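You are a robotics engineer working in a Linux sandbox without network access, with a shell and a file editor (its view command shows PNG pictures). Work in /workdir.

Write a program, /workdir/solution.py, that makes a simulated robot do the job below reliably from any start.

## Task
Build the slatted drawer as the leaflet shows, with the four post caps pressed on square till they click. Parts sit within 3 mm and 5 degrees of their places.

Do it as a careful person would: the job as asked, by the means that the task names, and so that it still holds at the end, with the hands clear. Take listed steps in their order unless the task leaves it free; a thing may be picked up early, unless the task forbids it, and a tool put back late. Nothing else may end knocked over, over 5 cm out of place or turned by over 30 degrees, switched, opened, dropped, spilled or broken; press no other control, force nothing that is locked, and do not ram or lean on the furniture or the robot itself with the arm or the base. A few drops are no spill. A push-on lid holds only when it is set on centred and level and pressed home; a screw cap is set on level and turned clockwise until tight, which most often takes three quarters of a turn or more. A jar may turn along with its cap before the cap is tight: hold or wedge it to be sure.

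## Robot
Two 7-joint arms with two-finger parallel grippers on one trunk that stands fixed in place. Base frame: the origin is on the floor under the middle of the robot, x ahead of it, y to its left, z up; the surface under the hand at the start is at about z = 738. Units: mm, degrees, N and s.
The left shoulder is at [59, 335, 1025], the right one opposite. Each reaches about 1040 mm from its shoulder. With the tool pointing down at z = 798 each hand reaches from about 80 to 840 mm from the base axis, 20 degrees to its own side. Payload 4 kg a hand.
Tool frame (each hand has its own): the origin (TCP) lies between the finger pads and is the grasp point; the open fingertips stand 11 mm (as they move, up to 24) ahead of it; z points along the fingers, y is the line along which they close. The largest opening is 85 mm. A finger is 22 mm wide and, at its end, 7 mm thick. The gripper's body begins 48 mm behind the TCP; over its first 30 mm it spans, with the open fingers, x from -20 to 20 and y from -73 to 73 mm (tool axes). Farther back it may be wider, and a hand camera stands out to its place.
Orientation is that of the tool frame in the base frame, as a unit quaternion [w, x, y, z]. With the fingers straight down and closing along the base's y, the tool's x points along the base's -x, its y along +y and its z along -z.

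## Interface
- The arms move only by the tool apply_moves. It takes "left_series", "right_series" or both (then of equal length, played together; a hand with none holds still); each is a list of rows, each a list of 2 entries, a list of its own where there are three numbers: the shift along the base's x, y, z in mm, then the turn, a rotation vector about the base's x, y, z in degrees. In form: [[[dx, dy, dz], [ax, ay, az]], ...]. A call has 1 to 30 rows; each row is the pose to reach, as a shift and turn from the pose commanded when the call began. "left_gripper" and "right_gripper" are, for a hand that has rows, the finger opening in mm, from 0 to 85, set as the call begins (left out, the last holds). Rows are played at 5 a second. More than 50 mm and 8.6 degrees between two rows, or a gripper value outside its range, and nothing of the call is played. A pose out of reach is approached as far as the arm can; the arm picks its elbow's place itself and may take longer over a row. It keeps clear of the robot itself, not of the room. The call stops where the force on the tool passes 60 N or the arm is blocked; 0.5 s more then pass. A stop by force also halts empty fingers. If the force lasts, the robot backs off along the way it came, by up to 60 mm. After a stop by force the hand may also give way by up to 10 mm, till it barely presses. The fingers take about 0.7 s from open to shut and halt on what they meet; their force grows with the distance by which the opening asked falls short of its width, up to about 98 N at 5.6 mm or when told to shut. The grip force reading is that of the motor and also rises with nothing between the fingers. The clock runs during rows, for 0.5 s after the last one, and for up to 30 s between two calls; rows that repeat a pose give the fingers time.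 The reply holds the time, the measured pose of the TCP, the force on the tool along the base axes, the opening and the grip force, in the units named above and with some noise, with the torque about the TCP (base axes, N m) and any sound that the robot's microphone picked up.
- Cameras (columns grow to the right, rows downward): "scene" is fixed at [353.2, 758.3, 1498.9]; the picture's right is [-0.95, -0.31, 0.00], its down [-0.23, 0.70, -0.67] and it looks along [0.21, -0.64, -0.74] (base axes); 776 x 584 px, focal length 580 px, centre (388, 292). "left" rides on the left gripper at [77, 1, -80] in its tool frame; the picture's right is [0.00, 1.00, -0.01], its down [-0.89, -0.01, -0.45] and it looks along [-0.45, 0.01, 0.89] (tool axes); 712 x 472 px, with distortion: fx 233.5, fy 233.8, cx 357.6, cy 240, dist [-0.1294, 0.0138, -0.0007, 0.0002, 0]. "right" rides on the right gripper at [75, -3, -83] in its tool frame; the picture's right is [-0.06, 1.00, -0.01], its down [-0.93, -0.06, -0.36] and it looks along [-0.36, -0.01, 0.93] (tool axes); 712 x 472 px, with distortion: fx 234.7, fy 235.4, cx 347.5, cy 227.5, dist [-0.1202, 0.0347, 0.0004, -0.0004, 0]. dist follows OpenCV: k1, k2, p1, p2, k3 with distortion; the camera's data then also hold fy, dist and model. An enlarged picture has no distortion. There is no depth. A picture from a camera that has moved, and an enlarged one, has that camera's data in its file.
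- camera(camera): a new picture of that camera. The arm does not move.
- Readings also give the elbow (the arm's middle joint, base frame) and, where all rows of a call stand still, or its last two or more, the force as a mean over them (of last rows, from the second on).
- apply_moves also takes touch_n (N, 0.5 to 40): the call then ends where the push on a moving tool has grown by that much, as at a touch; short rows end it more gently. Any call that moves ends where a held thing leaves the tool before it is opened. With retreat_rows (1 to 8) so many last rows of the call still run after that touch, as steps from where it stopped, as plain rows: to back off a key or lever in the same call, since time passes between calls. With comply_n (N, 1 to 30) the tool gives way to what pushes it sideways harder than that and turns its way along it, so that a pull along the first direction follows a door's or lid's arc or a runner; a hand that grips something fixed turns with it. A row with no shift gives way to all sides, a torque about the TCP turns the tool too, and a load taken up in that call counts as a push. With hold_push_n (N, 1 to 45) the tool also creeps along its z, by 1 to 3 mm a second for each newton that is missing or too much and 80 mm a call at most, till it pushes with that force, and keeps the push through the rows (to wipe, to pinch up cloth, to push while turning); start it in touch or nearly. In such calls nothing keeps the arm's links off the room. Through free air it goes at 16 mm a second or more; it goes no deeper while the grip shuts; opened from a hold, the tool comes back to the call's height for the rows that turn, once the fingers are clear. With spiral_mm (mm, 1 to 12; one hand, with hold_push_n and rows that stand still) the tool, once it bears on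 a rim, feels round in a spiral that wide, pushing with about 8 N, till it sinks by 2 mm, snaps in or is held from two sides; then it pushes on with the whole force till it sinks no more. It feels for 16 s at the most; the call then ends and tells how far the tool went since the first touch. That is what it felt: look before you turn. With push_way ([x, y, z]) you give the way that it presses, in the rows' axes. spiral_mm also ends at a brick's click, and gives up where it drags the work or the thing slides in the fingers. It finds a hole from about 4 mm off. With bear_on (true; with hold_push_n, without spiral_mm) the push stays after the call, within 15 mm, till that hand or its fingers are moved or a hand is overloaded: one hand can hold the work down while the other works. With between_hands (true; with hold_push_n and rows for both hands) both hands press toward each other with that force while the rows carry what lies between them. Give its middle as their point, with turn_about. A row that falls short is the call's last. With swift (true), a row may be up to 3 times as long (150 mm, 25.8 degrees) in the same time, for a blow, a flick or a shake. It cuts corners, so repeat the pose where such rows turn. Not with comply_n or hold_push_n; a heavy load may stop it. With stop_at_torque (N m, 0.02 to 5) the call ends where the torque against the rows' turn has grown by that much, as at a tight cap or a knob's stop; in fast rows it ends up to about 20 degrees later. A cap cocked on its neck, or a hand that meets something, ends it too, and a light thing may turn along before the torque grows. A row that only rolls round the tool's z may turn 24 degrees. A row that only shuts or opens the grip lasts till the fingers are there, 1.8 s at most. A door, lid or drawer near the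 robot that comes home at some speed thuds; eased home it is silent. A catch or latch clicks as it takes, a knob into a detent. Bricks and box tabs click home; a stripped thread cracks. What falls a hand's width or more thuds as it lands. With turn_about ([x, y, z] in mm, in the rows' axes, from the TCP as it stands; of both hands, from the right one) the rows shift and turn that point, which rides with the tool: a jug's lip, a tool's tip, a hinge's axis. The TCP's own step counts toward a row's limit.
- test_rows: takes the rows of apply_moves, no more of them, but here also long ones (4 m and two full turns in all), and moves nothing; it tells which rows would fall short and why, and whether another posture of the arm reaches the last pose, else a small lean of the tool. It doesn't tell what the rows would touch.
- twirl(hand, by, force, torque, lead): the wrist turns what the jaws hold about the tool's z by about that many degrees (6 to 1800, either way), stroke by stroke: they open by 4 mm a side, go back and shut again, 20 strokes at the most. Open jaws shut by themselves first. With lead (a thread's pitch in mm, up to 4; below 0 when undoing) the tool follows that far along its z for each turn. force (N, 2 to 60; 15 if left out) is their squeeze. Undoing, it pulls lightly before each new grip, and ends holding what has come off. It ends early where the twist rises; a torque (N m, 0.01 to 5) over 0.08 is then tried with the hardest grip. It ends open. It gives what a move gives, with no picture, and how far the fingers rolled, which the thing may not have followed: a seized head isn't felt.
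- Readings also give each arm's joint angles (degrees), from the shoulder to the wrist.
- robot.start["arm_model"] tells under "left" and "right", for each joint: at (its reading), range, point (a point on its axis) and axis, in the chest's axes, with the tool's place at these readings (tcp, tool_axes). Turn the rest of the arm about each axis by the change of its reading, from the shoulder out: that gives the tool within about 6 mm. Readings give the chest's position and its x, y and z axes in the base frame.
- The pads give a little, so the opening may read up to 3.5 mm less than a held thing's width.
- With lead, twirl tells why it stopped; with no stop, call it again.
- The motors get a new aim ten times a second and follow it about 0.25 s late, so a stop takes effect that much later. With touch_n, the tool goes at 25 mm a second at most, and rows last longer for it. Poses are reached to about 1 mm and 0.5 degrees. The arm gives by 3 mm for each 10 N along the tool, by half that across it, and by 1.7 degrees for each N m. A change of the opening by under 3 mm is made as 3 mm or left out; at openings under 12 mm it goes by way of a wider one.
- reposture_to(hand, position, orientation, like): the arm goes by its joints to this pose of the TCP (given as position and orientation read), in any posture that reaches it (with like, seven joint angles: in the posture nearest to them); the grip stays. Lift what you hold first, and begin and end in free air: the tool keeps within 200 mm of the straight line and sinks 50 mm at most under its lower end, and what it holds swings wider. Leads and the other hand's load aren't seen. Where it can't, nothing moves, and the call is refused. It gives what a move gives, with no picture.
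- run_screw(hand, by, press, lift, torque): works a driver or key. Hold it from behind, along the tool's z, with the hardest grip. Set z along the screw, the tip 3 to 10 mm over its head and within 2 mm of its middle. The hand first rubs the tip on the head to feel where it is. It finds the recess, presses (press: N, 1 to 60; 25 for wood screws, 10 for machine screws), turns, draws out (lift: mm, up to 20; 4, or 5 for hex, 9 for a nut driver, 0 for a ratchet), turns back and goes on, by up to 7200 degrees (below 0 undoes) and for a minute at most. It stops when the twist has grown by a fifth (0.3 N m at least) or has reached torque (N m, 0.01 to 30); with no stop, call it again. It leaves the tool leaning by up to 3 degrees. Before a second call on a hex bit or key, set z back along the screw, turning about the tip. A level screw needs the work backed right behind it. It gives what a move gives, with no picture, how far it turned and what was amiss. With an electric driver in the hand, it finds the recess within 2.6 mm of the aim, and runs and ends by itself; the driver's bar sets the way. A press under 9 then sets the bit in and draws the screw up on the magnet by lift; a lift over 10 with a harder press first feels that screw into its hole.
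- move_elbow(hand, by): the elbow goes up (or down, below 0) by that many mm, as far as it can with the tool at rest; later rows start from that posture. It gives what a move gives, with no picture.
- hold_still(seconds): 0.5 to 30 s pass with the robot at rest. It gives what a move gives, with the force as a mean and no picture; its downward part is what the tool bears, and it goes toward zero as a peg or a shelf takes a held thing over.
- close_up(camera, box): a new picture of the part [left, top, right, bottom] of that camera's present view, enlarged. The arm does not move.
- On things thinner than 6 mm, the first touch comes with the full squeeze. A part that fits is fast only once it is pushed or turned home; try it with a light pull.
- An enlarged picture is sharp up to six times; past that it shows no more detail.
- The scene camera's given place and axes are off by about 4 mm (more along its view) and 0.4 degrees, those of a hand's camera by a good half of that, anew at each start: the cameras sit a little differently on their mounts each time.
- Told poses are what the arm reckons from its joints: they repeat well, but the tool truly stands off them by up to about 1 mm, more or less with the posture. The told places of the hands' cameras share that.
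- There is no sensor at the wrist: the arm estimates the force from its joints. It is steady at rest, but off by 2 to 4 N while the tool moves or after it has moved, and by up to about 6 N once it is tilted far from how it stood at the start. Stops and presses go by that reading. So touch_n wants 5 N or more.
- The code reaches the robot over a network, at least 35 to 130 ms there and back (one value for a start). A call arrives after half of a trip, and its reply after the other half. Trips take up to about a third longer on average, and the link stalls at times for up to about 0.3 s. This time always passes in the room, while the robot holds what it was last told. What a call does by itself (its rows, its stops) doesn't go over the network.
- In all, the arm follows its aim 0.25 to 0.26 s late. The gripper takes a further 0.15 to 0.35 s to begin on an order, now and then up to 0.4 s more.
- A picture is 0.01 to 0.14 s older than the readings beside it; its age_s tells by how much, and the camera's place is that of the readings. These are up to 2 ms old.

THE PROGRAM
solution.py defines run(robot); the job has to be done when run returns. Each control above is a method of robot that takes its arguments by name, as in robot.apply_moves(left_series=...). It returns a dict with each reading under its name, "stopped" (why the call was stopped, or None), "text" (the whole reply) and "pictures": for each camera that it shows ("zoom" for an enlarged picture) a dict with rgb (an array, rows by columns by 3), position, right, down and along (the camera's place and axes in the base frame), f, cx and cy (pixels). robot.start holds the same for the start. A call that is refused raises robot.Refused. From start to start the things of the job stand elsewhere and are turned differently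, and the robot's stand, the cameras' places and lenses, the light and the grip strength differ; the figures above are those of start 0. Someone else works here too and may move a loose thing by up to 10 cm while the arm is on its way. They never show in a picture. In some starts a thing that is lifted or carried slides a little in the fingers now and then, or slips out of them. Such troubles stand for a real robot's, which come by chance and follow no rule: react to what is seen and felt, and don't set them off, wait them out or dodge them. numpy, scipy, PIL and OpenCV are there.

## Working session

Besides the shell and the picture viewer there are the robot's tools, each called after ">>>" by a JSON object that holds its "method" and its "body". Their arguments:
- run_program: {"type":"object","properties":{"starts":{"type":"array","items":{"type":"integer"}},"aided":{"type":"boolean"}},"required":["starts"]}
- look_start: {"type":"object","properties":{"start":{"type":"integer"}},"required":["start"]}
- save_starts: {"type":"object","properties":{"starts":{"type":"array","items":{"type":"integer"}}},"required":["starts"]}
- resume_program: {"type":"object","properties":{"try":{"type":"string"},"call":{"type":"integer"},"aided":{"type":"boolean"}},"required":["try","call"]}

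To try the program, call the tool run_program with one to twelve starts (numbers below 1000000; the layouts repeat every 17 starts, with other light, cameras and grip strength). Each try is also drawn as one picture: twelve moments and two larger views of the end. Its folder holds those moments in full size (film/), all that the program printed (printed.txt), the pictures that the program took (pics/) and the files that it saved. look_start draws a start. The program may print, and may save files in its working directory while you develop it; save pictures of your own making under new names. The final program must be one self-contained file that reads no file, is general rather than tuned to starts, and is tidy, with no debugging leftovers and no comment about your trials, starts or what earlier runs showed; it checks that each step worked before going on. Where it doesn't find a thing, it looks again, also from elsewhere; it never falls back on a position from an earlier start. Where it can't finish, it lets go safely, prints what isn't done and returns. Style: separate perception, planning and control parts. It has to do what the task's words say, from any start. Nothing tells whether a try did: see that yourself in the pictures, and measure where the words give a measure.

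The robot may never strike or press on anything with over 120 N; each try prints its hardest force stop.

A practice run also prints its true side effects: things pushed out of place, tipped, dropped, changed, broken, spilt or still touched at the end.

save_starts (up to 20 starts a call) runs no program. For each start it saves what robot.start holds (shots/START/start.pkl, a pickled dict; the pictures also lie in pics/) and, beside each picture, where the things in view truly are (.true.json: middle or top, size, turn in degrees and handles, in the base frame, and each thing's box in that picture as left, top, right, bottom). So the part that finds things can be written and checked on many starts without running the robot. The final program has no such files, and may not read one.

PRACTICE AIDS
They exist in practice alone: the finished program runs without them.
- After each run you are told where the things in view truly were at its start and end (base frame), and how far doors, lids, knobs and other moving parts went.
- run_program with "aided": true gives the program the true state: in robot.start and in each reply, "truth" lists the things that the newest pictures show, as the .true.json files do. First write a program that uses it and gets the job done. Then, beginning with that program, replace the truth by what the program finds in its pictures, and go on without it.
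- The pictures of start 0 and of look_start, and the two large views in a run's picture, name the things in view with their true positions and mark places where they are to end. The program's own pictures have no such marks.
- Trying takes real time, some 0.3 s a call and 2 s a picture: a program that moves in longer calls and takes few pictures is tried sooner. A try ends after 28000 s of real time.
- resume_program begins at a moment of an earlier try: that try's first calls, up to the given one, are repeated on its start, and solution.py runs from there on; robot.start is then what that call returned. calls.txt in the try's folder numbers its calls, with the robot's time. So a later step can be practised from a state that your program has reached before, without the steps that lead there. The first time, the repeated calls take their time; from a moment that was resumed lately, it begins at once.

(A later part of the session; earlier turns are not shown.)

```bash
cd /workdir && cat src/g_job.py
```

```text
# ======================================================================================
# The job
# ======================================================================================

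SURVEY_HEIGHT = 1070.0
SURVEY = [(440, 520), (440, 380), (440, 235), (440, 90), (590, 110), (600, 250), (600, 390), (580, 520)]
SURVEY_CHANGES = [(0, 0, 0), (45, -65, 25), (-35, -35, -25)]    # x, y and spin, for looking from elsewhere
NUDGES = [(0, 0), (0, 0), (1.5, 0), (-1.5, 0), (0, 1.5), (0, -1.5), (3, 0), (-3, 0), (0, 3), (0, -3)]
MOST_SETBACKS = 4       # in a row, with no further part built


def surroundings(body, margin=(40, 45, 0)):
    """The corners of the space round a body that a close look should take in."""
    return Box(body.bounds().pose, body.bounds().half + margin).corners()


class Builder:
    def __init__(self, robot):
        self.hands = [Hand(robot, "left"), Hand(robot, "right")]
        self.scene = Scene()
        self.steps = []
        self.survey_changes = itertools.cycle(SURVEY_CHANGES)
        self.rack_home = None       # where the short rack stood, while it is slid nearer

    def partner(self, hand):
        return self.hands[hand is self.hands[0]]

    def loads(self):
        return [hand.load for hand in self.hands if hand.load]

    def load_planner(self, hand):
        return Planner(self.scene, [hand], hand.load.kind, [hand.hold()])

    # ---- Getting about ----

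    def travel(self, hand, goal, opening=None):
        """Takes a hand over everything on the table to `goal`, with the other hand out of the way."""
        self.park(self.partner(hand))
        self.go(hand, goal, opening)

    def go(self, hand, goal, opening=None):
        scene, other = self.scene, self.partner(hand)
        hull = Solid.hand(max(hand.gap, opening or 0), hand.load)
        room = room_of(scene.bodies + ([other.held()] if other.load else []), other.boxes())
        floor = scene.table + 150 * scene.scale
        route = plan_route(hand.arm, hand.aim, goal, hand.joints[6], hull, room, floor)
        hand.follow(route, opening)

    def park(self, hand):
        pose = tool_pose((SURVEY[0][0], hand.arm.sign * SURVEY[0][1], SURVEY_HEIGHT), -90 * hand.arm.sign)
        if difference(hand.aim, pose)[0] > 10:
            self.go(hand, pose, None if hand.load else 30)
            hand.relax()

    # ---- Looking round ----

    def survey(self):
        """Pictures of the whole table, from other places than the last time."""
        views, (ahead, aside, spin) = [], next(self.survey_changes)
        for hand, (x, y) in itertools.product(self.hands, SURVEY):
            sign = hand.arm.sign
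            pose = tool_pose((x + ahead, sign * (y + aside), SURVEY_HEIGHT), sign * (spin - 90))
            self.travel(hand, hand.arm.clamp(pose))
            views.append(hand.look(None, hand.held().boxes() if hand.load else ()))
        return views

    def feel_bottom(self):
        """Touches the bottom's top face with shut fingers, and returns its height."""
        bottom = self.scene.bottom
        spots = [bottom.pose @ upright(-35 * np.cos(np.radians(spin)), 0, fingertip(0), spin) @ frame(rotation=FINGERS_DOWN)
                 for spin in (0, 180)]
        hand, pose = min(itertools.product(self.hands, spots), key=lambda pair: pair[0].arm.strain(pair[1]))
        self.travel(hand, raised(pose, 30), 0)
        views = [hand.look()]
        if not hand.feel(raised(pose, -20), 6, 2):
            raise Trouble("the drawer bottom is not where it was seen")
        top = hand.pose[2, 3] - fingertip(0)
        hand.follow([raised(pose, 60)])
        return top, views

    def views_round(self, hand, place, height, points=None):
        """Pictures from four sides of a place, from `height` over it."""
        sign, views = hand.arm.sign, []
        out = unit((place - hand.arm.shoulder) * (X + Y))
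        aside = np.cross(Z, out)
        for spin, lean in ((-125, -10 * aside), (-80, 25 * sign * out - 15 * aside),
                           (0, -28 * aside), (125, -10 * aside)):
            pose = tool_pose(place + height * Z, heading(out) + sign * spin, lean)
            self.travel(hand, hand.arm.clamp(pose), 30)
            views.append(hand.look(points))
        return views

    def views_round_bottom(self, hand, height):
        bottom = self.scene.bottom
        corners = np.vstack([body.bounds().corners() for body in self.scene.group(bottom)])
        return self.views_round(hand, bottom.pose[:3, 3], height, corners)

    def get_bearings(self):
        """Measures the bottom, the cameras and the table's height, then finds all other things."""
        scene = self.scene = Scene()
        for hand in self.hands:
            hand.mount = Mount()
            self.park(hand)
        views = self.survey()
        bottom = find_bottom(views, scene.table, scene.scale, 12, 0.06)
        if bottom is None:
            raise Trouble("the drawer bottom was not found")
        scene.set_bottom(bottom)
        scene.bodies += filter(None, [find_leaflet(views, scene.table)])
        for hand in self.hands[::-1]:
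            views += self.views_round_bottom(hand, 170)
        top, near = self.feel_bottom()
        if not scene.calibrate(views + near, [hand.mount for hand in self.hands], top):
            raise Trouble("the drawer bottom could not be measured")
        scene.take_stock(views)
        self.steps = building_steps(scene.bottom)

    # ---- Taking parts ----

    def seize(self, hand, part, grip):
        """Looks closely at a part and grips it. Returns the part as it lies in the tool frame."""
        scene = self.scene
        reach_in = part.top() - part.pose[2, 3] - GRIP_FLOOR[part.kind] * scene.scale
        self.travel(hand, hand.arm.clamp(raised(part.pose @ grip.pose, reach_in + LOOK)), grip.opening)
        views = [hand.look(surroundings(part))]
        if not (scene.track(part, views) and scene.pinpoint(part, views)):
            raise Trouble(f"a {part.kind} is not where it was seen")
        if not scene.grooves_agree(part, views):
            raise Trouble("a post's grooves face another way than it seemed")
        hand.follow([raised(part.pose @ grip.pose, reach_in + 5)])
        load = hand.clasp(part, grip)
        scene.move([part], hand.pose @ inverse(grip.pose) @ inverse(part.pose))
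        return load

    def draw_out(self, hand, spot):
        """Lifts the held part until it is free of `spot`."""
        seated = hand.load.at(spot.pose) if spot else hand.held()
        for force in (25, 40):
            rise = seated.foot() + clear_height(spot) - hand.held().foot()
            if rise < 3 or not hand.feel(raised(hand.aim, rise), force, 5):
                return
        raise Trouble(f"a {hand.load.kind} is stuck")

    def pick(self, hand, part, grip):
        hand.load = self.seize(hand, part, grip)
        self.scene.forget([part])
        self.draw_out(hand, part.spot)

    def let_go(self, hand):
        hand.load = None
        hand.set_fingers(hand.grip.opening)
        hand.follow([hand.arm.clamp(raised(hand.aim, 50))])

    def examine(self, hand):
        """The other hand looks from the side at how a held board has slid or turned in the fingers."""
        other, own = self.partner(hand), inverse(hand.load.pose)
        options = [(*meeting([hand.arm, other.arm], [own, view], self.scene.table + MEETING_HEIGHT), view)
                   for view in side_views(hand.load)]
        strain, pose, view = min(options, key=lambda option: option[0])
        if not np.isfinite(strain):
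            return
        self.travel(hand, pose @ own)
        self.go(other, pose @ view)
        held = hand.held()
        views = [other.look(surroundings(held, 40), hand.boxes())]
        motion = slide_in_fingers(held, hand.pads()[:3, 3], views)
        DEBUG("  examine", round(strain, 1), MOTION(motion, held), SHOW(views, [held], motion), CHECK(held.at(motion @ held.pose)))
        hand.load.pose = inverse(hand.pose) @ motion @ held.pose

    # ---- Putting parts in ----

    def sight(self, hand, spot):
        """Measures where `spot` and the held part are. Returns whether that part is in doubt."""
        held = hand.held()
        view = hand.look(np.vstack([held.bounds().corners(), surroundings(held.at(spot.pose))]))
        motion, doubtful = shift_in_fingers(held, hand.pads(), view)
        hand.load.pose = inverse(hand.pose) @ motion @ held.pose
        if spot.base and not self.scene.track(spot.base, [view], [hand.held()]):
            raise Trouble(f"the {spot.base.kind} is not where it was seen")
        return doubtful

    def lower(self, hand, spot, nudge):
        """Feels the held part down into `spot`, and returns whether it went all the way in."""
        seated = shifted(spot.pose, hand.pads()[:3, :2] @ nudge) @ inverse(hand.load.pose)
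        radii, height = [1.2] if spot.kind in BOARDS else [1.5, 2.3, 3.2], np.inf
        hand.follow([raised(seated, clear_height(spot) - 3)])
        while True:
            hand.feel(raised(seated, -9), 6, 3)
            before, height = height, hand.held().pose[2, 3] - spot.pose[2, 3]
            DEBUG("  sunk", spot.kind, nudge, radii, "to", round(height, 1), np.round(hand.pose[:2, 3] - seated[:2, 3], 1), hand.reading("ft_force"))
            if height < 4.5:
                return True
            if height > before - 2:
                if not radii:
                    return False
                hand.wiggle(radii.pop(0))

    def insert(self, hand, spot):
        """Lines the held part up over its spot and feels it in."""
        for attempt, nudge in enumerate(NUDGES):
            self.travel(hand, raised(spot.pose, clear_height(spot)) @ inverse(hand.load.pose))
            doubtful = self.sight(hand, spot)
            if (attempt or not doubtful) and self.lower(hand, spot, nudge):
                return
            self.draw_out(hand, spot)
            if spot.kind in BOARDS:
                self.examine(hand)
            if not np.isfinite(self.load_planner(hand).transfer(hand.held(), spot).cost):
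                break
        raise Trouble(f"a {spot.kind} does not go in")

    def put(self, hand, spot, seat):
        """Puts the held part in `spot`, lets go and checks how it stands."""
        scene = self.scene
        hand.clicked = False
        self.insert(hand, spot)
        home = seat and (spot.kind != CAP or hand.press())
        part = Body(spot.kind, spot.pose, scene.scale, spot)
        scene.bodies.append(part)
        self.let_go(hand)
        views = [hand.look(surroundings(part))]
        stands = scene.track(part, views) and scene.confirm(part, views)
        if home and scene.grooves_agree(part, views):
            scene.built[seat] = part
        if not stands:
            raise Trouble(f"a {part.kind} does not stand as it was put")

    def press_home(self, cap):
        """Presses on a cap's top with shut fingers."""
        top = cap.pose[:3, 3] + CAP_HEIGHT * cap.scale * Z
        poses = [(hand.arm.strain(raised(pose, 30)) + abs(lean), hand, pose)
                 for hand, spin, lean in itertools.product(self.hands, range(0, 360, 30), (0, 12, -12, 24, -24))
                 for pose in [tool_pose(top, spin, lean * turn(spin * Z) @ X) @ frame(-fingertip(0) * Z)]]
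        _, hand, pose = min(poses, key=lambda option: option[0])
        self.travel(hand, raised(pose, 30), 0)
        hand.clicked = False
        hand.feel(raised(pose, -6), 6, 3)
        clicked = hand.press()
        hand.follow([raised(pose, 30)])
        if not clicked:
            raise Trouble("a cap does not click")

    def transfer(self, way):
        DEBUG("TRANSFER", way.part.kind, way.hand and way.hand.side, "tilt", way.grip and round(angle_between(way.grip.pose[:3, 2], -Z) * np.sign(way.grip.pose[2, 0] + 1e-9)), "cost", round(way.cost, 1), "seat" if way.seat else "stopover", np.round(way.spot.local[:3, 3]))
        if way.hand is None:
            if way.part.kind == CAP:
                self.press_home(way.part)
            self.scene.built[way.seat] = way.part
            return
        if not way.hand.load:
            self.pick(way.hand, way.part, way.grip)
        self.put(way.hand, way.spot, way.seat)

    # ---- Parts that fell, or that turned in the fingers ----

    def seek(self, kind, views):
        """Looks closely at what, in `views`, may be a fallen part. Returns whether it was one."""
        scene = self.scene
        for suspect in scene.suspects(kind, views)[:3]:
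            place = suspect.middle()
            close = self.views_round(self.hands[int(place[1] < 0)], place, scene.table + 185 - place[2])
            if any(scene.admit(part, close) for part in scene.suspects(kind, close)[:2]):
                return True
        return False

    def close_in(self, hand, part, grip, blinds=()):
        """Comes at a part along the fingers, looking twice, and takes it."""
        self.go(hand, hand.arm.clamp(backed(part.pose @ grip.pose, STANDOFF)), grip.opening)
        views = [hand.look(surroundings(part, 25), blinds)]
        hand.follow([backed(part.pose @ grip.pose, 48)])
        views.append(hand.look(surroundings(part, 25), blinds))
        seen, support = fit_stray(part, views, self.scene.apart_from([part]), (3, 3, 3, 2, 2, 2), (8, 8, 8, 0, 0, 0))
        DEBUG("  close in", part.kind, round(support, 2), TWIST(inverse(part.pose @ grip.pose) @ seen.pose @ grip.pose), CHECK(part, part.pose @ grip.pose), CHECK(seen, part.pose @ grip.pose), SHOW(views, [seen], np.eye(4)))
        try:
            if support < 0.55:
                raise Trouble(f"a {part.kind} is not where it was thought to be")
            hand.follow([backed(seen.pose @ grip.pose, 36)])
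            load = hand.clasp(seen, grip)
        except Trouble:
            hand.withdraw(grip.opening, 45)
            raise
        hand.load = min(load.ways_up(), key=lambda way: way.pose[2, 2])

    def retrieve(self, stray):
        """Picks a fallen part up and puts it in or by. False if the fingers can't get at it yet."""
        way = Relay(self.scene, self.hands, stray, self.open_seats(stray.kind)).pick_up()
        if way:
            hand, grip = way
            self.park(self.partner(hand))
            self.close_in(hand, stray, grip)
            self.scene.forget([stray])
            self.draw_out(hand, None)
            self.unload(hand, self.open_seats(stray.kind))
        return bool(way)

    def hand_over(self, giver, seats):
        """The other hand takes the part that `giver` holds."""
        taker, hold = self.partner(giver), giver.hold()
        relay = Relay(self.scene, self.hands, giver.held(), seats)
        way = relay.hand_over(giver, hold, 1) or relay.hand_over(giver, hold, 2)
        if not way:
            raise Trouble(f"a {giver.load.kind} cannot be held so that it goes in")
        grip, pose = way
        DEBUG("HANDOVER", giver.load.kind, giver.side, np.round(pose[:3, 3]), round(angle_between(hold.pose[:3, 2], grip.pose[:3, 2])))
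        self.travel(giver, pose @ hold.pose)
        self.close_in(taker, giver.held(), grip, giver.boxes())
        giver.withdraw(hold.opening, STANDOFF)

    def lay_down(self, hand):
        """Lays the held part on the freest place of the table."""
        scene, near = self.scene, np.array([480, 150 * hand.arm.sign])
        places = [place for radius in (125, 90, 60, 30) for place in scene.free_places(near, radius, 1)]
        pose = tool_pose((0, 0, 0), -90 * hand.arm.sign)
        hung = hand.load.at(pose @ hand.load.pose)
        pose = shifted(pose, [*[*places, near][0] - hung.middle()[:2], scene.table - hung.foot()])
        self.travel(hand, hand.arm.clamp(raised(pose, 130)))
        hand.feel(raised(pose, -10), 7)
        self.let_go(hand)

    # ---- Making room at the short rack ----

    def racked(self, kind):
        return [part for part in self.supply(kind) if part.base and part.base.kind == SHORT_RACK]

    def slide_rack(self, goal):
        """Slides the short rack over the table by a part that stands in it."""
        scene, ways = self.scene, []
        for handle in self.racked(SHORT)[:1] or self.racked(DIVIDER):
            spot = Spot(handle.kind, None, slide_motions(handle.base.pose, goal)[-1] @ handle.pose, 0)
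            ways.append(Planner(scene, self.hands, handle.kind).transfer(handle, spot))
        if not ways or not np.isfinite(ways[0].cost):
            raise Trouble("the rack cannot be slid")
        hand, handle, rack = ways[0].hand, ways[0].part, ways[0].part.base
        DEBUG("SLIDE", ways[0].cost, MOTION(goal @ inverse(rack.pose), rack))
        self.seize(hand, handle, ways[0].grip)
        start = hand.aim
        hand.play([motion @ start for motion in slide_motions(rack.pose, goal)], touch_n=14)
        scene.move(scene.group(rack), hand.aim @ inverse(start))
        self.let_go(hand)
        if not scene.track(rack, [hand.look(surroundings(rack))]) or difference(rack.pose, goal)[0] > 20:
            raise Trouble("the rack did not slide to where it should")

    def fetch_rack(self):
        """Brings the short rack nearer, if its farthest part is out of reach."""
        parts = self.racked(SHORT) + self.racked(DIVIDER)
        if len(parts) == KIT[SHORT] + KIT[DIVIDER]:
            place = rack_place(self.scene, self.hands, max(parts, key=lambda part: part.pose[0, 3]))
            if place is not None:
                self.rack_home = parts[0].base.pose if self.rack_home is None else self.rack_home
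                self.slide_rack(place)

    def return_rack(self):
        if self.rack_home is not None:
            self.slide_rack(self.rack_home)
            self.rack_home = None

    def shift_divider(self, slats):
        """Moves the tall divider to another slot, where it leaves the fingers more room at `slats`."""
        def hindered(place):
            return sum(norm(slat.pose[:2, 3] - place.pose[:2, 3]) < 55 for slat in slats)

        for divider in self.racked(DIVIDER):
            slots = [slot for slot in self.scene.stores(DIVIDER, None) if hindered(slot) < hindered(divider)]
            if slots:
                planner = Planner(self.scene, self.hands, DIVIDER)
                way = min((planner.transfer(divider, slot, None, 20 * hindered(slot)) for slot in slots),
                          key=lambda way: way.cost)
                if np.isfinite(way.cost):
                    self.transfer(way)

    # ---- The leaflet's steps ----

    def supply(self, kind):
        """The loose parts of a kind: first those that wait in the drawer, then from near to far."""
        return sorted(self.scene.loose(kind), key=lambda part: (part.base is not self.scene.bottom, part.pose[0, 3]))

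    def open_seats(self, kind=None):
        """The seats still to fill in the first step that isn't done."""
        left = ([seat for seat in step if seat not in self.scene.built] for step in self.steps)
        return [seat for seat in next(filter(None, left), []) if kind in (None, seat.kind)]

    def unload(self, hand, seats):
        """Takes the part that a hand holds toward one of `seats`, or else puts it by."""
        for _ in range(4):
            held, planner = hand.held(), self.load_planner(hand)
            ways = planner.next_transfers([held], seats) if seats else []
            if way := ways[0] if ways else planner.put_by(held):
                self.transfer(way)
                return
            try:
                self.hand_over(hand, seats)
            except Trouble:
                if hand.load:
                    self.lay_down(hand)
                raise
            hand = self.partner(hand)
        self.lay_down(hand)
        raise Trouble(f"there is no place in reach for a {held.kind}")

    def advance(self, seats):
        """Makes the hardest of the transfers toward `seats`, while there is the most room for it."""
        kinds, ways = sorted({seat.kind for seat in seats}), []
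        if SHORT in kinds:
            self.fetch_rack()
            self.shift_divider(self.supply(SHORT)[:sum(seat.kind == SHORT for seat in seats)])
        if DIVIDER in kinds:
            self.return_rack()
        for kind in kinds:
            own = [seat for seat in seats if seat.kind == kind]
            parts = self.supply(kind)[:len(own) if kind == SHORT else None]
            ways += Planner(self.scene, self.hands, kind).next_transfers(parts, own)
        if not ways:
            raise Trouble(f"no {kinds[0]} can be taken to its place")
        self.transfer(max(ways, key=lambda way: way.cost))

    def inspect(self):
        """Looks the drawer over from all sides; what doesn't stand right counts as not built."""
        scene = self.scene
        views = [view for hand in self.hands for view in self.views_round_bottom(hand, 235)]
        scene.track(scene.bottom, views)
        amiss = [part for part in scene.built.values() if not scene.confirm(part, views)]
        if amiss:
            raise Trouble(f"a {amiss[0].kind} does not stand right")

    def clear_hands(self):
        for hand in sorted(self.hands, key=lambda hand: bool(hand.load)):
            if hand.opening == 0 and not hand.load:
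                hand.set_fingers(min(hand.gap + 14, 85))
            self.park(hand)

    def recover(self):
        """Looks the whole table over, and frees the hands of what they hold."""
        self.clear_hands()
        views = self.survey()
        self.scene.review(views)
        self.scene.take_stock(views, self.loads())
        for hand in self.hands:
            if hand.load:
                self.unload(hand, self.open_seats(hand.load.kind))
        for kind in KIT:
            while self.scene.missing(kind) and self.seek(kind, views):
                pass

    def attempt(self):
        if self.steps:
            self.recover()
        else:
            self.get_bearings()
        while seats := self.open_seats():
            if not any(self.retrieve(stray) for stray in self.scene.strays()):
                self.advance(seats)
        self.inspect()

    def wind_up(self):
        """Puts by what the hands hold, slides the rack back and takes the hands clear."""
        for hand in self.hands:
            with suppress(Trouble):
                if hand.load:
                    self.unload(hand, [])
        for action in (self.return_rack, self.clear_hands):
            with suppress(Trouble):
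                action()

    def build(self):
        """Does the job. Returns None, or the trouble that it could not get past."""
        setbacks, most_built, last = 0, 0, None
        while setbacks < MOST_SETBACKS:
            try:
                self.attempt()
                last = None
                break
            except Trouble as trouble:
                DEBUG("TROUBLE", trouble)
                setbacks = setbacks + 1 if len(self.scene.built) <= most_built else 1
                most_built, last = max(most_built, len(self.scene.built)), trouble
        self.wind_up()
        return last


def run(robot):
    builder = Builder(robot)
    trouble = builder.build()
    if trouble:
        left = Counter(KIT) - Counter(part.kind for part in builder.scene.built.values())
        print(f"Not done: {trouble}. Not in place:", ", ".join(f"{n} x {kind}" for kind, n in left.items()))
    else:
        print("The drawer is built, and all four caps have clicked.")
```

```bash
cd /workdir && cat src/c_strays.py src/d_scene.py
```

```text
# ---- Finding a part that has fallen, however it lies ---------------------------------

WITNESSES = 4       # so many views have to agree


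class EdgeMap:
    """The edges in a view that lie over the table, border on a material and are of no known body."""

    def __init__(self, view, material, scene):
        self.view, eye = view, view.pose[:3, 3]
        grid = np.stack(np.meshgrid(*map(np.arange, view.size)), axis=-1)
        ground = view.at_height(grid[::4, ::4], scene.table)
        wanted = within(scene.outline, ground) > 15
        for leaflet in scene.loose(LEAFLET):
            wanted &= ~leaflet.bounds().hides(eye, ground)
        wanted = cv2.resize(np.float32(wanted), view.size.tolist()) * view.free(grid)
        self.like = np.float32(wanted * likeness(view.rgb, material))

        points = edge_points(scene.bodies, 1.5)[0][:, :3]
        points = points[view.shows(points, [box for body in scene.bodies for box in body.boxes()])]
        fresh = np.ones_like(self.like)
        fresh[tuple(np.rint(view.pixels(points)).astype(int).T[::-1])] = 0.1
        zoom = max(1.0, 1.1 * view.focal / (eye[2] - scene.table))
        brush = np.ones((int(5 * zoom) | 1,) * 2)
        weight = wanted * cv2.dilate(self.like, brush) * cv2.erode(fresh, brush)
        down, right = np.gradient(zoom * np.log(cv2.GaussianBlur(view.rgb, (0, 0), zoom - 0.7) + 20), axis=(0, 1))
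        doubled = ((right + 1j * down) ** 2).sum(axis=2)    # at twice the angle, either polarity counts
        edges = weight * doubled / (np.abs(doubled) + 0.05 ** 2)
        self.edges = sum(part * cv2.GaussianBlur((edges / part).real, (0, 0), 1.2 * zoom) for part in (1, 1j))

    def along(self, values, starts, ends):
        """The mean of `values` along lines between pixels."""
        pixels = np.linspace(starts, ends, 13)[1::2]
        columns, rows = np.moveaxis(np.clip(np.rint(pixels), 0, self.view.size - 1).astype(int), -1, 0)
        return values[rows, columns].mean(axis=0)

    def strength(self, starts, ends):
        """How well lines between pixels lie on edges."""
        way = (ends - starts) @ (1, 1j) + 1e-6
        return -(self.along(self.edges, starts, ends) * np.conj(way) / way).real

    def segments(self, count):
        """The clearest straight edges, as pairs of pixels."""
        found = [cv2.createLineSegmentDetector().detect(np.uint8(image))[0]
                 for image in (self.view.rgb[..., 0], 100 * self.like)]
        pairs = np.vstack([np.zeros((1, 1, 4)), *(some for some in found if some is not None)]).reshape(-1, 2, 2)
        merit = (self.strength(pairs[:, 0], pairs[:, 1]) - 0.15) * norm(pairs[:, 1] - pairs[:, 0])
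        return [pairs[k] for k in np.argsort(-merit)[:count] if merit[k] > 2]


def lines_in_space(maps, table, longest):
    """Straight edges over the table on which several views agree, the clearest first."""
    heights = table + np.array(list(itertools.product(range(0, 150, 3), repeat=2)))
    found, lines = [], []
    for source in maps:
        for pixels in source.segments(20):
            ends = source.view.at_height(pixels, heights)
            ends = ends[norm(ends[:, 1] - ends[:, 0]) < longest]
            if len(ends):
                strengths = [other.strength(*other.view.pixels(ends.swapaxes(0, 1))) for other in maps]
                scores = np.sort(strengths, axis=0)[-WITNESSES:].mean(axis=0)
                best = ends[np.argmax(scores)]
                found.append((scores.max() * norm(best[1] - best[0]) ** 0.5, best))
    for _, line in sorted(found, key=lambda pair: -pair[0]):
        if all(min(norm(line - old).max(), norm(line[::-1] - old).max()) > 8 for old in lines):
            lines.append(line)
    return lines


def poses_on_line(half, line):
    """Poses of a box that has one of its edges on `line`."""
    way, length = unit(line[1] - line[0]), norm(line[1] - line[0])
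    sides = turn(np.outer(range(0, 360, 10), way)) @ unit(np.cross(way, Z) + 1e-6 * X)
    poses = []
    for axis, sign in itertools.product(np.flatnonzero(half > max(10, length / 2 - 15)), (1, -1)):
        slack = int(max(0, half[axis] - length / 2) / 4) + 1
        for side, slide in itertools.product(sides, range(-slack, slack + 1)):
            rotation = np.roll([sign * way, side, np.cross(sign * way, side)], axis, axis=0).T
            poses.append(frame(line.mean(axis=0) + (4 * slide - sign * half[axis]) * way + rotation @ half, rotation))
    return np.array(poses).reshape(-1, 4, 4)


def outline_scores(half, poses, maps):
    """How well the outline of a box at each of `poses` lies on edges and encloses its material."""
    corners = (CORNER_SIGNS * half) @ poses[:, :3, :3].swapaxes(1, 2) + poses[:, None, :3, 3]
    first, second = np.nonzero(np.triu(CORNER_SIGNS @ CORNER_SIGNS.T == 1))
    faces = (CORNER_SIGNS[first] + CORNER_SIGNS[second]) / 2
    scores = []
    for edge_map in maps:
        eye = np.einsum("nij,ni->nj", poses[:, :3, :3], edge_map.view.pose[:3, 3] - poses[:, :3, 3])
        pixels = edge_map.view.pixels(corners)
        starts, ends = pixels[:, first], pixels[:, second]
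        weight = ((faces * eye[:, None] > half).sum(axis=2) == 1) * norm(ends - starts) ** 0.5 + 1e-9
        filled = edge_map.along(edge_map.like, pixels[:, :4], pixels[:, :3:-1]).mean(axis=1)
        scores.append(filled * np.average(edge_map.strength(starts, ends), axis=1, weights=weight))
    return np.sort(scores, axis=0)[-WITNESSES:].mean(axis=0)


def fit_stray(part, views, others, doubt=(3, 3, 3, 6, 6, 6), reach=None):
    """Fits a part that may lie in any way. Returns it as it is seen, and the support for that."""
    result = fit([part], views, doubt, reach, others, frame(part.middle()))
    return part.at(result.motion @ part.pose), result.support


def laid_level(part, views, others, table):
    """The part lying level on what is under it, unless the pictures speak against that."""
    part, support = fit_stray(part, views, others)
    up = max(np.vstack([part.pose[:3, :3].T, -part.pose[:3, :3].T]), key=lambda axis: axis[2])
    level = part.turned(part.pose[:3, :3].T @ unit(np.cross(up, Z)) * angle_between(up, Z))
    tops = [other.top() for other in others if other.bounds().distance(level.middle()) < level.top() - level.foot()]
    floor = min([table, *tops], key=lambda height: abs(height - level.foot()))
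    level.pose = raised(level.pose, floor - level.foot())
    level, level_support = fit_stray(level, views, others, (3, 3, 0, 0, 0, 3))
    DEBUG("  level", np.round([support, level_support], 2))
    return (level, level_support) if level_support > support - 0.04 else (part, support)


def right_way_round(part, views, others):
    """Of the ways in which a part can fill its core, the one that is seen."""
    ways = [part, part.turned(180 * X)]
    if part.kind == POST:
        feet = [fit_stray(replace(way, kind=POST_FOOT), views, [way, *others], (0.5, 0.5, 0.5, 0, 0, 0)) for way in ways]
        DEBUG("  tenon", np.round([support for _, support in feet], 2))
        ways = [ways[int(feet[1][1] > feet[0][1])].turned(yaw * Z) for yaw in (0, 90, 180, 270)]
    if part.kind in (POST, DIVIDER):
        return max((fit_stray(way, views, others) for way in ways), key=lambda pair: pair[1])[0]
    part = min(ways, key=Body.tilt)
    return part.turned(180 * X) if part.kind == CAP and hole_on_top(part, views) else part


def hole_on_top(cap, views):
    """Whether the face that is taken for a cap's top has the dark hole, rather than its underside."""
    darkness = []
    for level in (CAP_HEIGHT + 0.5, -0.5):
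        spots = np.array([[(x, y, level) for x, y in rectangle(half, half)] for half in (1.2, 7)])
        spots, ratios = carry(cap.pose, spots * cap.scale), []
        for view in views:
            sight = unit(view.pose[:3, 3] - spots[0, 0])
            if abs(sight @ cap.pose[:3, 2]) > 0.35 and view.shows(spots, cap.boxes()).all():
                middle, rim = np.log(view.colours(view.pixels(spots)) + 5).mean(axis=(1, 2))
                ratios.append(rim - middle)
        darkness.append(np.median(ratios) if ratios else 0.15)
    DEBUG("  hole", np.round(darkness, 2))
    return darkness[0] > darkness[1]


def find_strays(model, views, scene):
    """What looks like `model`, lying anyhow on the table or on the known things; the likeliest first."""
    maps = [EdgeMap(view, model.shape.material, scene) for view in views]
    core, guesses = model.core(), []
    inner = np.array(list(itertools.product((-0.7, 0, 0.7), repeat=3))) * (core.half - 4)
    for line in lines_in_space(maps, scene.table, 2 * core.half.max() + 20)[:80]:
        poses = poses_on_line(core.half, line)
        points = inner @ poses[:, :3, :3].swapaxes(1, 2) + poses[:, None, :3, 3]
        free = points[..., 2] > scene.table
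        for body in scene.bodies:
            if body.bounds().distance(line).min() < 2 * norm(core.half):
                free &= body.core().distance(points) > -1
        poses = poses[free.all(axis=1)]
        if len(poses):
            scores = outline_scores(core.half, poses, maps)
            guesses.append((scores.max(), poses[np.argmax(scores)]))
    tried, merits = [], {}
    for _, pose in sorted(guesses, key=lambda guess: -guess[0]):
        if len(tried) < 16 and sum(norm(pose[:3, 3] - place) < 60 for place in tried) < 6:
            tried.append(pose[:3, 3])
            part, support = fit_stray(model.at(pose @ inverse(core.pose)), views, scene.bodies)
            merits[part] = support ** 3 * outline_scores(core.half, part.core().pose[None], maps)[0]
    strays = []
    for part in sorted(merits, key=merits.get, reverse=True):
        if merits[part] > 0.04 and all(norm(part.middle() - other.middle()) > 60 for other in strays):
            DEBUG("  stray", model.kind, round(merits[part], 2), round(part.tilt()), CHECK(part))
            strays.append(part)
    return strays


# ---- Keeping track of the scene ------------------------------------------------------

def stands_in(part, spot):
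    offset = carry(inverse(spot.pose), part.pose[:3, 3])
    return part.tilt() < 5 and np.all(np.abs(offset) < (40 if part.kind in BOARDS else 8, 8, 20))


def spot_of(part, fixture):
    """The slot of `fixture` in which `part` stands, if any."""
    return next((spot for spot in slots_of(fixture, part.kind) if stands_in(part, spot)), None)


class Scene:
    """What is known of the table and of the things on it."""

    def __init__(self):
        self.bodies, self.built = [], {}
        self.bottom, self.scale = None, 1.0
        self.table, self.outline = 738.0, None

    def set_bottom(self, bottom):
        self.bodies = [bottom] + [body for body in self.bodies if body is not self.bottom]
        self.bottom, self.table, self.scale = bottom, bottom.foot(), bottom.scale

    def loose(self, kind):
        """The things of a kind that stand as the kit is laid out, or that wait in the drawer."""
        return [body for body in self.apart_from([*self.built.values(), *self.strays()]) if body.kind == kind]

    def strays(self):
        """The parts that lie where they fell."""
        return [part for part in self.bodies if part.kind in KIT and not part.base
                and (part.kind != CAP or part.tilt() > 3 or part.foot() > self.table + 3)]

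    def group(self, body):
        """What `body` stands in, followed by all that stands in that."""
        base = body.base or body
        return [base] + [other for other in self.bodies if other.base is base]

    def apart_from(self, bodies):
        return [body for body in self.bodies if body not in bodies]

    def move(self, bodies, motion):
        for body in bodies:
            body.pose = motion @ body.pose

    def calibrate(self, views, mounts, top):
        """Fits the cameras' mounts and the kit's size to the bottom, whose `top` was felt.

        Each view alone puts the bottom somewhere; the mounts' shifts and the size that
        reconcile these places are the start for a fit to all views at once.
        """
        count = 4 + 3 * len(mounts)
        rows = [np.eye(count)[2:3] * 3, np.eye(count)[3:] / 4]
        values, yaws = [[3 * top], np.zeros(count - 3)], []
        showing = [view for view in views if view.shows(self.bottom.bounds().outline(20), []).mean() > 0.55]
        for view in showing:
            alone = fit([self.bottom], [view], (9, 9, 9, 0.1, 0.1, 1), (12, 12, 15, 0, 0, 0))
            seen = alone.motion @ self.bottom.pose
            if alone.support > 0.6:
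                rows.append(np.column_stack([np.eye(3), view.pose[:3, 3] - seen[:3, 3],
                                             *[-view.pose[:3, :3] * (view.mount is m) for m in mounts]]))
                values.append(seen[:3, 3])
                yaws.append(wrap(yaw_of(seen) - yaw_of(self.bottom.pose)))
        if len(yaws) < max(4, 0.85 * len(showing)):
            return False
        rows, values, weights = np.vstack(rows), np.concatenate(values), 1.0
        for _ in range(6):
            answer = np.linalg.lstsq((rows.T * weights).T, values * weights)[0]
            weights = 1 / np.sqrt(1 + ((rows @ answer - values) / 2) ** 2)
        for mount, shift in zip(mounts, answer[4:].reshape(-1, 3)):
            mount.correction = mount.correction @ frame(shift)
        guess = Body(BOTTOM, upright(*answer[:2], top, yaw_of(self.bottom.pose) + np.median(yaws)),
                     self.scale * (1 + answer[3]))
        DEBUG("calibration start", round(guess.scale, 4), np.round(answer, 1), "top", top)
        fine = fit([guess], views, (5, 5, 0.3, 0, 0, 2), growth=0.03, mounts=mounts)
        for mount, correction in fine.corrections.items():
            mount.correction = correction
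        self.set_bottom(Body(BOTTOM, fine.motion @ guess.pose, guess.scale * fine.growth))
        DEBUG("calibration", round(self.scale, 4), round(self.table, 1), round(fine.support, 2), *[TWIST(m.correction) for m in mounts], CHECK(self.bottom), TRUESCALE())
        return fine.support > 0.6

    def track(self, body, views, screens=()):
        """Follows a small shift of the group that `body` belongs to. False if it isn't there."""
        group = self.group(body)
        self.move(group, frame((self.table - group[0].foot()) * Z))
        result = fit_resting(group, views, [*self.apart_from(group), *screens], 6, 3 if group[1:] else 6)
        DEBUG("  track", group[0].kind, round(result.support, 2), round(result.firmness, 2), MOTION(result.motion, body), np.round(result.spread[:3], 1), SHOW(views, group, result.motion, screens))
        if result.sound:
            self.move(group, result.motion)
        return result.sound

    def pinpoint(self, part, views):
        """Fits a standing part closely. False if it isn't there."""
        others = self.apart_from([part])
        slide = 6 if part.kind in BOARDS else 1.5
        result = fit([part], views, (slide, 1.5, 0, 0, 0, 3), (slide, 1.5, 0, 0, 0, 9 / slide), others)
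        DEBUG("  pinpoint", part.kind, round(result.support, 2), round(result.firmness, 2), MOTION(result.motion, part), np.round(result.spread[:2], 1), CHECK(part.at(result.motion @ part.pose)), SHOW(views, [part], result.motion))
        if result.sound:
            self.move([part], result.motion)
        return result.sound

    def confirm(self, part, views):
        """Whether a part is seen to stand where it is thought to."""
        result = fit([part], views, (0.7, 0.7, 1, 0.4, 0.4, 0.4), None, self.apart_from([part]))
        shift, angle = difference(result.motion @ part.bounds().pose, part.bounds().pose)
        DEBUG("  confirm", part.kind, round(result.support, 2), round(result.firmness, 2), round(shift, 1), round(angle, 1), CHECK(part), SHOW(views, [part], result.motion))
        return result.support > 0.48 and shift < 5.5 and angle < 4

    def grooves_agree(self, part, views):
        """Whether a post's grooves face as was thought; if not, its pose is put right."""
        if part.kind != POST:
            return True
        yaw, margin = groove_turn(part, views, self.apart_from([part]))
        if yaw and margin > 0.22:
            part.pose = part.pose @ upright(0, 0, 0, yaw)
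            return False
        return True

    def forget(self, bodies):
        self.bodies = self.apart_from(bodies)
        self.built = {seat: part for seat, part in self.built.items() if part not in bodies}

    def review(self, views):
        """Follows what has shifted a little, and forgets what is no longer where it was."""
        self.forget(self.strays())
        if not self.track(self.bottom, views):
            self.follow_bottom(views)
        for base in [body for body in self.bodies if not body.base and body.kind not in (BOTTOM, LEAFLET)]:
            if not self.track(base, views):
                self.forget(self.group(base))
        self.forget([part for part in self.bodies if part.base and not self.confirm(part, views)])

    def follow_bottom(self, views):
        """Finds the bottom anew after it was moved, with all that stands in it."""
        seen = find_bottom(views, self.table, self.scale, 0.7, 0)
        if seen:
            yaw = wrap(yaw_of(seen.pose) - yaw_of(self.bottom.pose), 180) + yaw_of(self.bottom.pose)
            self.move(self.group(self.bottom), upright(*seen.pose[:3, 3], yaw) @ inverse(self.bottom.pose))

    def take_stock(self, views, held=()):
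        """Searches `views` for the parts that are neither known nor `held`, and for their fixtures."""
        if self.outline is None:
            self.outline = find_table(views, self.table, self.bottom.middle())
        for kind in FIXTURE_FOR:
            self.search(kind, views, held)
        for post in self.strays():
            if post.kind == POST:
                post.pose = post.pose @ upright(0, 0, 0, groove_turn(post, views, self.apart_from([post]))[0])
        for kind in (HOLDER, LONG_RACK, SHORT_RACK):
            parts = [body for body in self.bodies if FIXTURE_FOR.get(body.kind) == kind and not body.base]
            if parts and not self.loose(kind):
                self.bodies += filter(None, [self.find_fixture(kind, parts, views)])
            for part, fixture in itertools.product(parts, self.loose(kind)):
                part.spot = spot_of(part, fixture)
            self.forget([part for part in parts if not part.base])
        self.search(CAP, views, held)
        for cap in self.loose(CAP):
            cap.pose = right_way_round(cap, views, ()).pose
        DEBUG("stock", *["\n   " + body.kind + " " + CHECK(body) for body in self.bodies])

    def missing(self, kind, held=()):
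        return KIT[kind] - sum(body.kind == kind for body in (*self.bodies, *held))

    def search(self, kind, views, held):
        if missing := self.missing(kind, held):
            model = Body(kind, upright(0, 0, self.table + REST_HEIGHT[kind] * self.scale), self.scale)
            self.bodies += find(model, views, self.bodies, missing, self.outline)

    def suspects(self, kind, views):
        return find_strays(Body(kind, np.eye(4), self.scale), views, self)

    def admit(self, part, views):
        """Takes a suspect on as a known part, if close `views` bear it out."""
        part, support = laid_level(right_way_round(part, views, self.bodies), views, self.bodies, self.table)
        DEBUG("  admit", part.kind, round(support, 2), round(part.tilt()), CHECK(part))
        if support > 0.75:
            seats = [seat for step in building_steps(self.bottom) for seat in step if seat.kind == part.kind]
            for spot in self.vacant(seats + self.slots(part.kind)):
                if stands_in(part, spot) and abs(part.pose[2, 3] - spot.pose[2, 3]) < 5:
                    part.spot = spot
            self.bodies.append(part)
        return support > 0.75

    def find_fixture(self, kind, parts, views):
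        """Finds the holder or rack in which most of `parts` stand."""
        model, guesses = Body(kind, np.eye(4), self.scale), []
        for part in parts:
            yaws = [yaw_of(part.pose)]
            if kind == HOLDER:
                yaws = [heading(other.middle() - part.middle()) for other in parts if other is not part]
                yaws = yaws or [yaw_of(part.pose) + a + b for a in (0, 90) for b in (-6, 0, 6)]
            for yaw, slot in itertools.product(yaws, slots_of(model, part.kind)):
                guess = model.at(upright(*part.pose[:2, 3], self.table, yaw) @ upright(*-slot.pose[:2, 3], 0))
                filled = sum(spot_of(other, guess) is not None for other in parts)
                if all(norm(guess.middle() - old.middle()) > 6 or abs(wrap(yaw - yaw_of(old.pose), 180)) > 3
                       for _, old in guesses):
                    guesses.append((filled, guess))
        most, best, best_score = max(filled for filled, _ in guesses), None, 0.8
        doubt = (2, 5, 0, 0, 0, 3) if kind == HOLDER else (6, 0, 0, 0, 0, 1)
        for guess in [guess for filled, guess in guesses if filled == most]:
            for along in (0,) if kind == HOLDER else (0, -11, 11, -22, 22):
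                fixture = guess.at(guess.pose @ frame(along * X))
                result = fit([fixture], views, doubt, doubt, self.bodies)
                if result.support + result.firmness > best_score:
                    best, best_score = fixture.at(result.motion @ fixture.pose), result.support + result.firmness
        DEBUG("fixture", kind, most, round(best_score, 2), *[np.round(carry(inverse(best.pose), part.pose[:3, 3]) / self.scale) for part in parts if best])
        return best

    def occupant(self, spot):
        return next((part for part in self.bodies if part.kind in KIT and stands_in(part, spot)), None)

    def vacant(self, spots):
        return [spot for spot in spots if not self.occupant(spot)]

    def free_places(self, near, radius, count):
        """Places on the table, between the known things and `radius` clear of them."""
        outline = cv2.convexHull(np.float32([body.pose[:2, 3] for body in self.bodies]))
        grid = np.array([(x, y, self.table + 10) for x in range(260, 720, 20) for y in range(-500, 520, 20)
                         if cv2.pointPolygonTest(outline, (x, y), False) >= 0]).reshape(-1, 3)
        clear = np.min([body.bounds().distance(grid) for body in self.bodies], axis=0)
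        places = []
        for place in sorted(grid[clear > radius], key=lambda place: norm(place[:2] - near[:2])):
            if len(places) < count and all(norm(place - other) > 80 for other in places):
                places.append(place)
        return [place[:2] for place in places]

    def slots(self, kind):
        return [slot for fixture in self.loose(FIXTURE_FOR.get(kind)) for slot in slots_of(fixture, kind)]

    def stores(self, kind, near):
        """Where a part can be put by: in its fixture or, for a cap, on the table `near` a place."""
        if kind == CAP:
            return [spot for place in self.free_places(near, 45, 4)
                    for spot in Spot(CAP, None, upright(*place, self.table), 0).turns(45)]
        return [spot for slot in self.vacant(self.slots(kind)) for spot in slot.turns(90 if kind == POST else 180)]

    def stopovers(self, seat):
        """Where a part on its way to `seat` can be set down and gripped anew."""
        spots = self.stores(seat.kind, np.array([450, seat.pose[1, 3] / 2]))
        alike = [spot for step in building_steps(self.bottom) for spot in step
                 if spot.kind == seat.kind != CAP and spot.depth == seat.depth]
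        return spots + [spot for other in self.vacant(alike)
                        for spot in other.turns(90 if seat.kind == POST else 180)]
```

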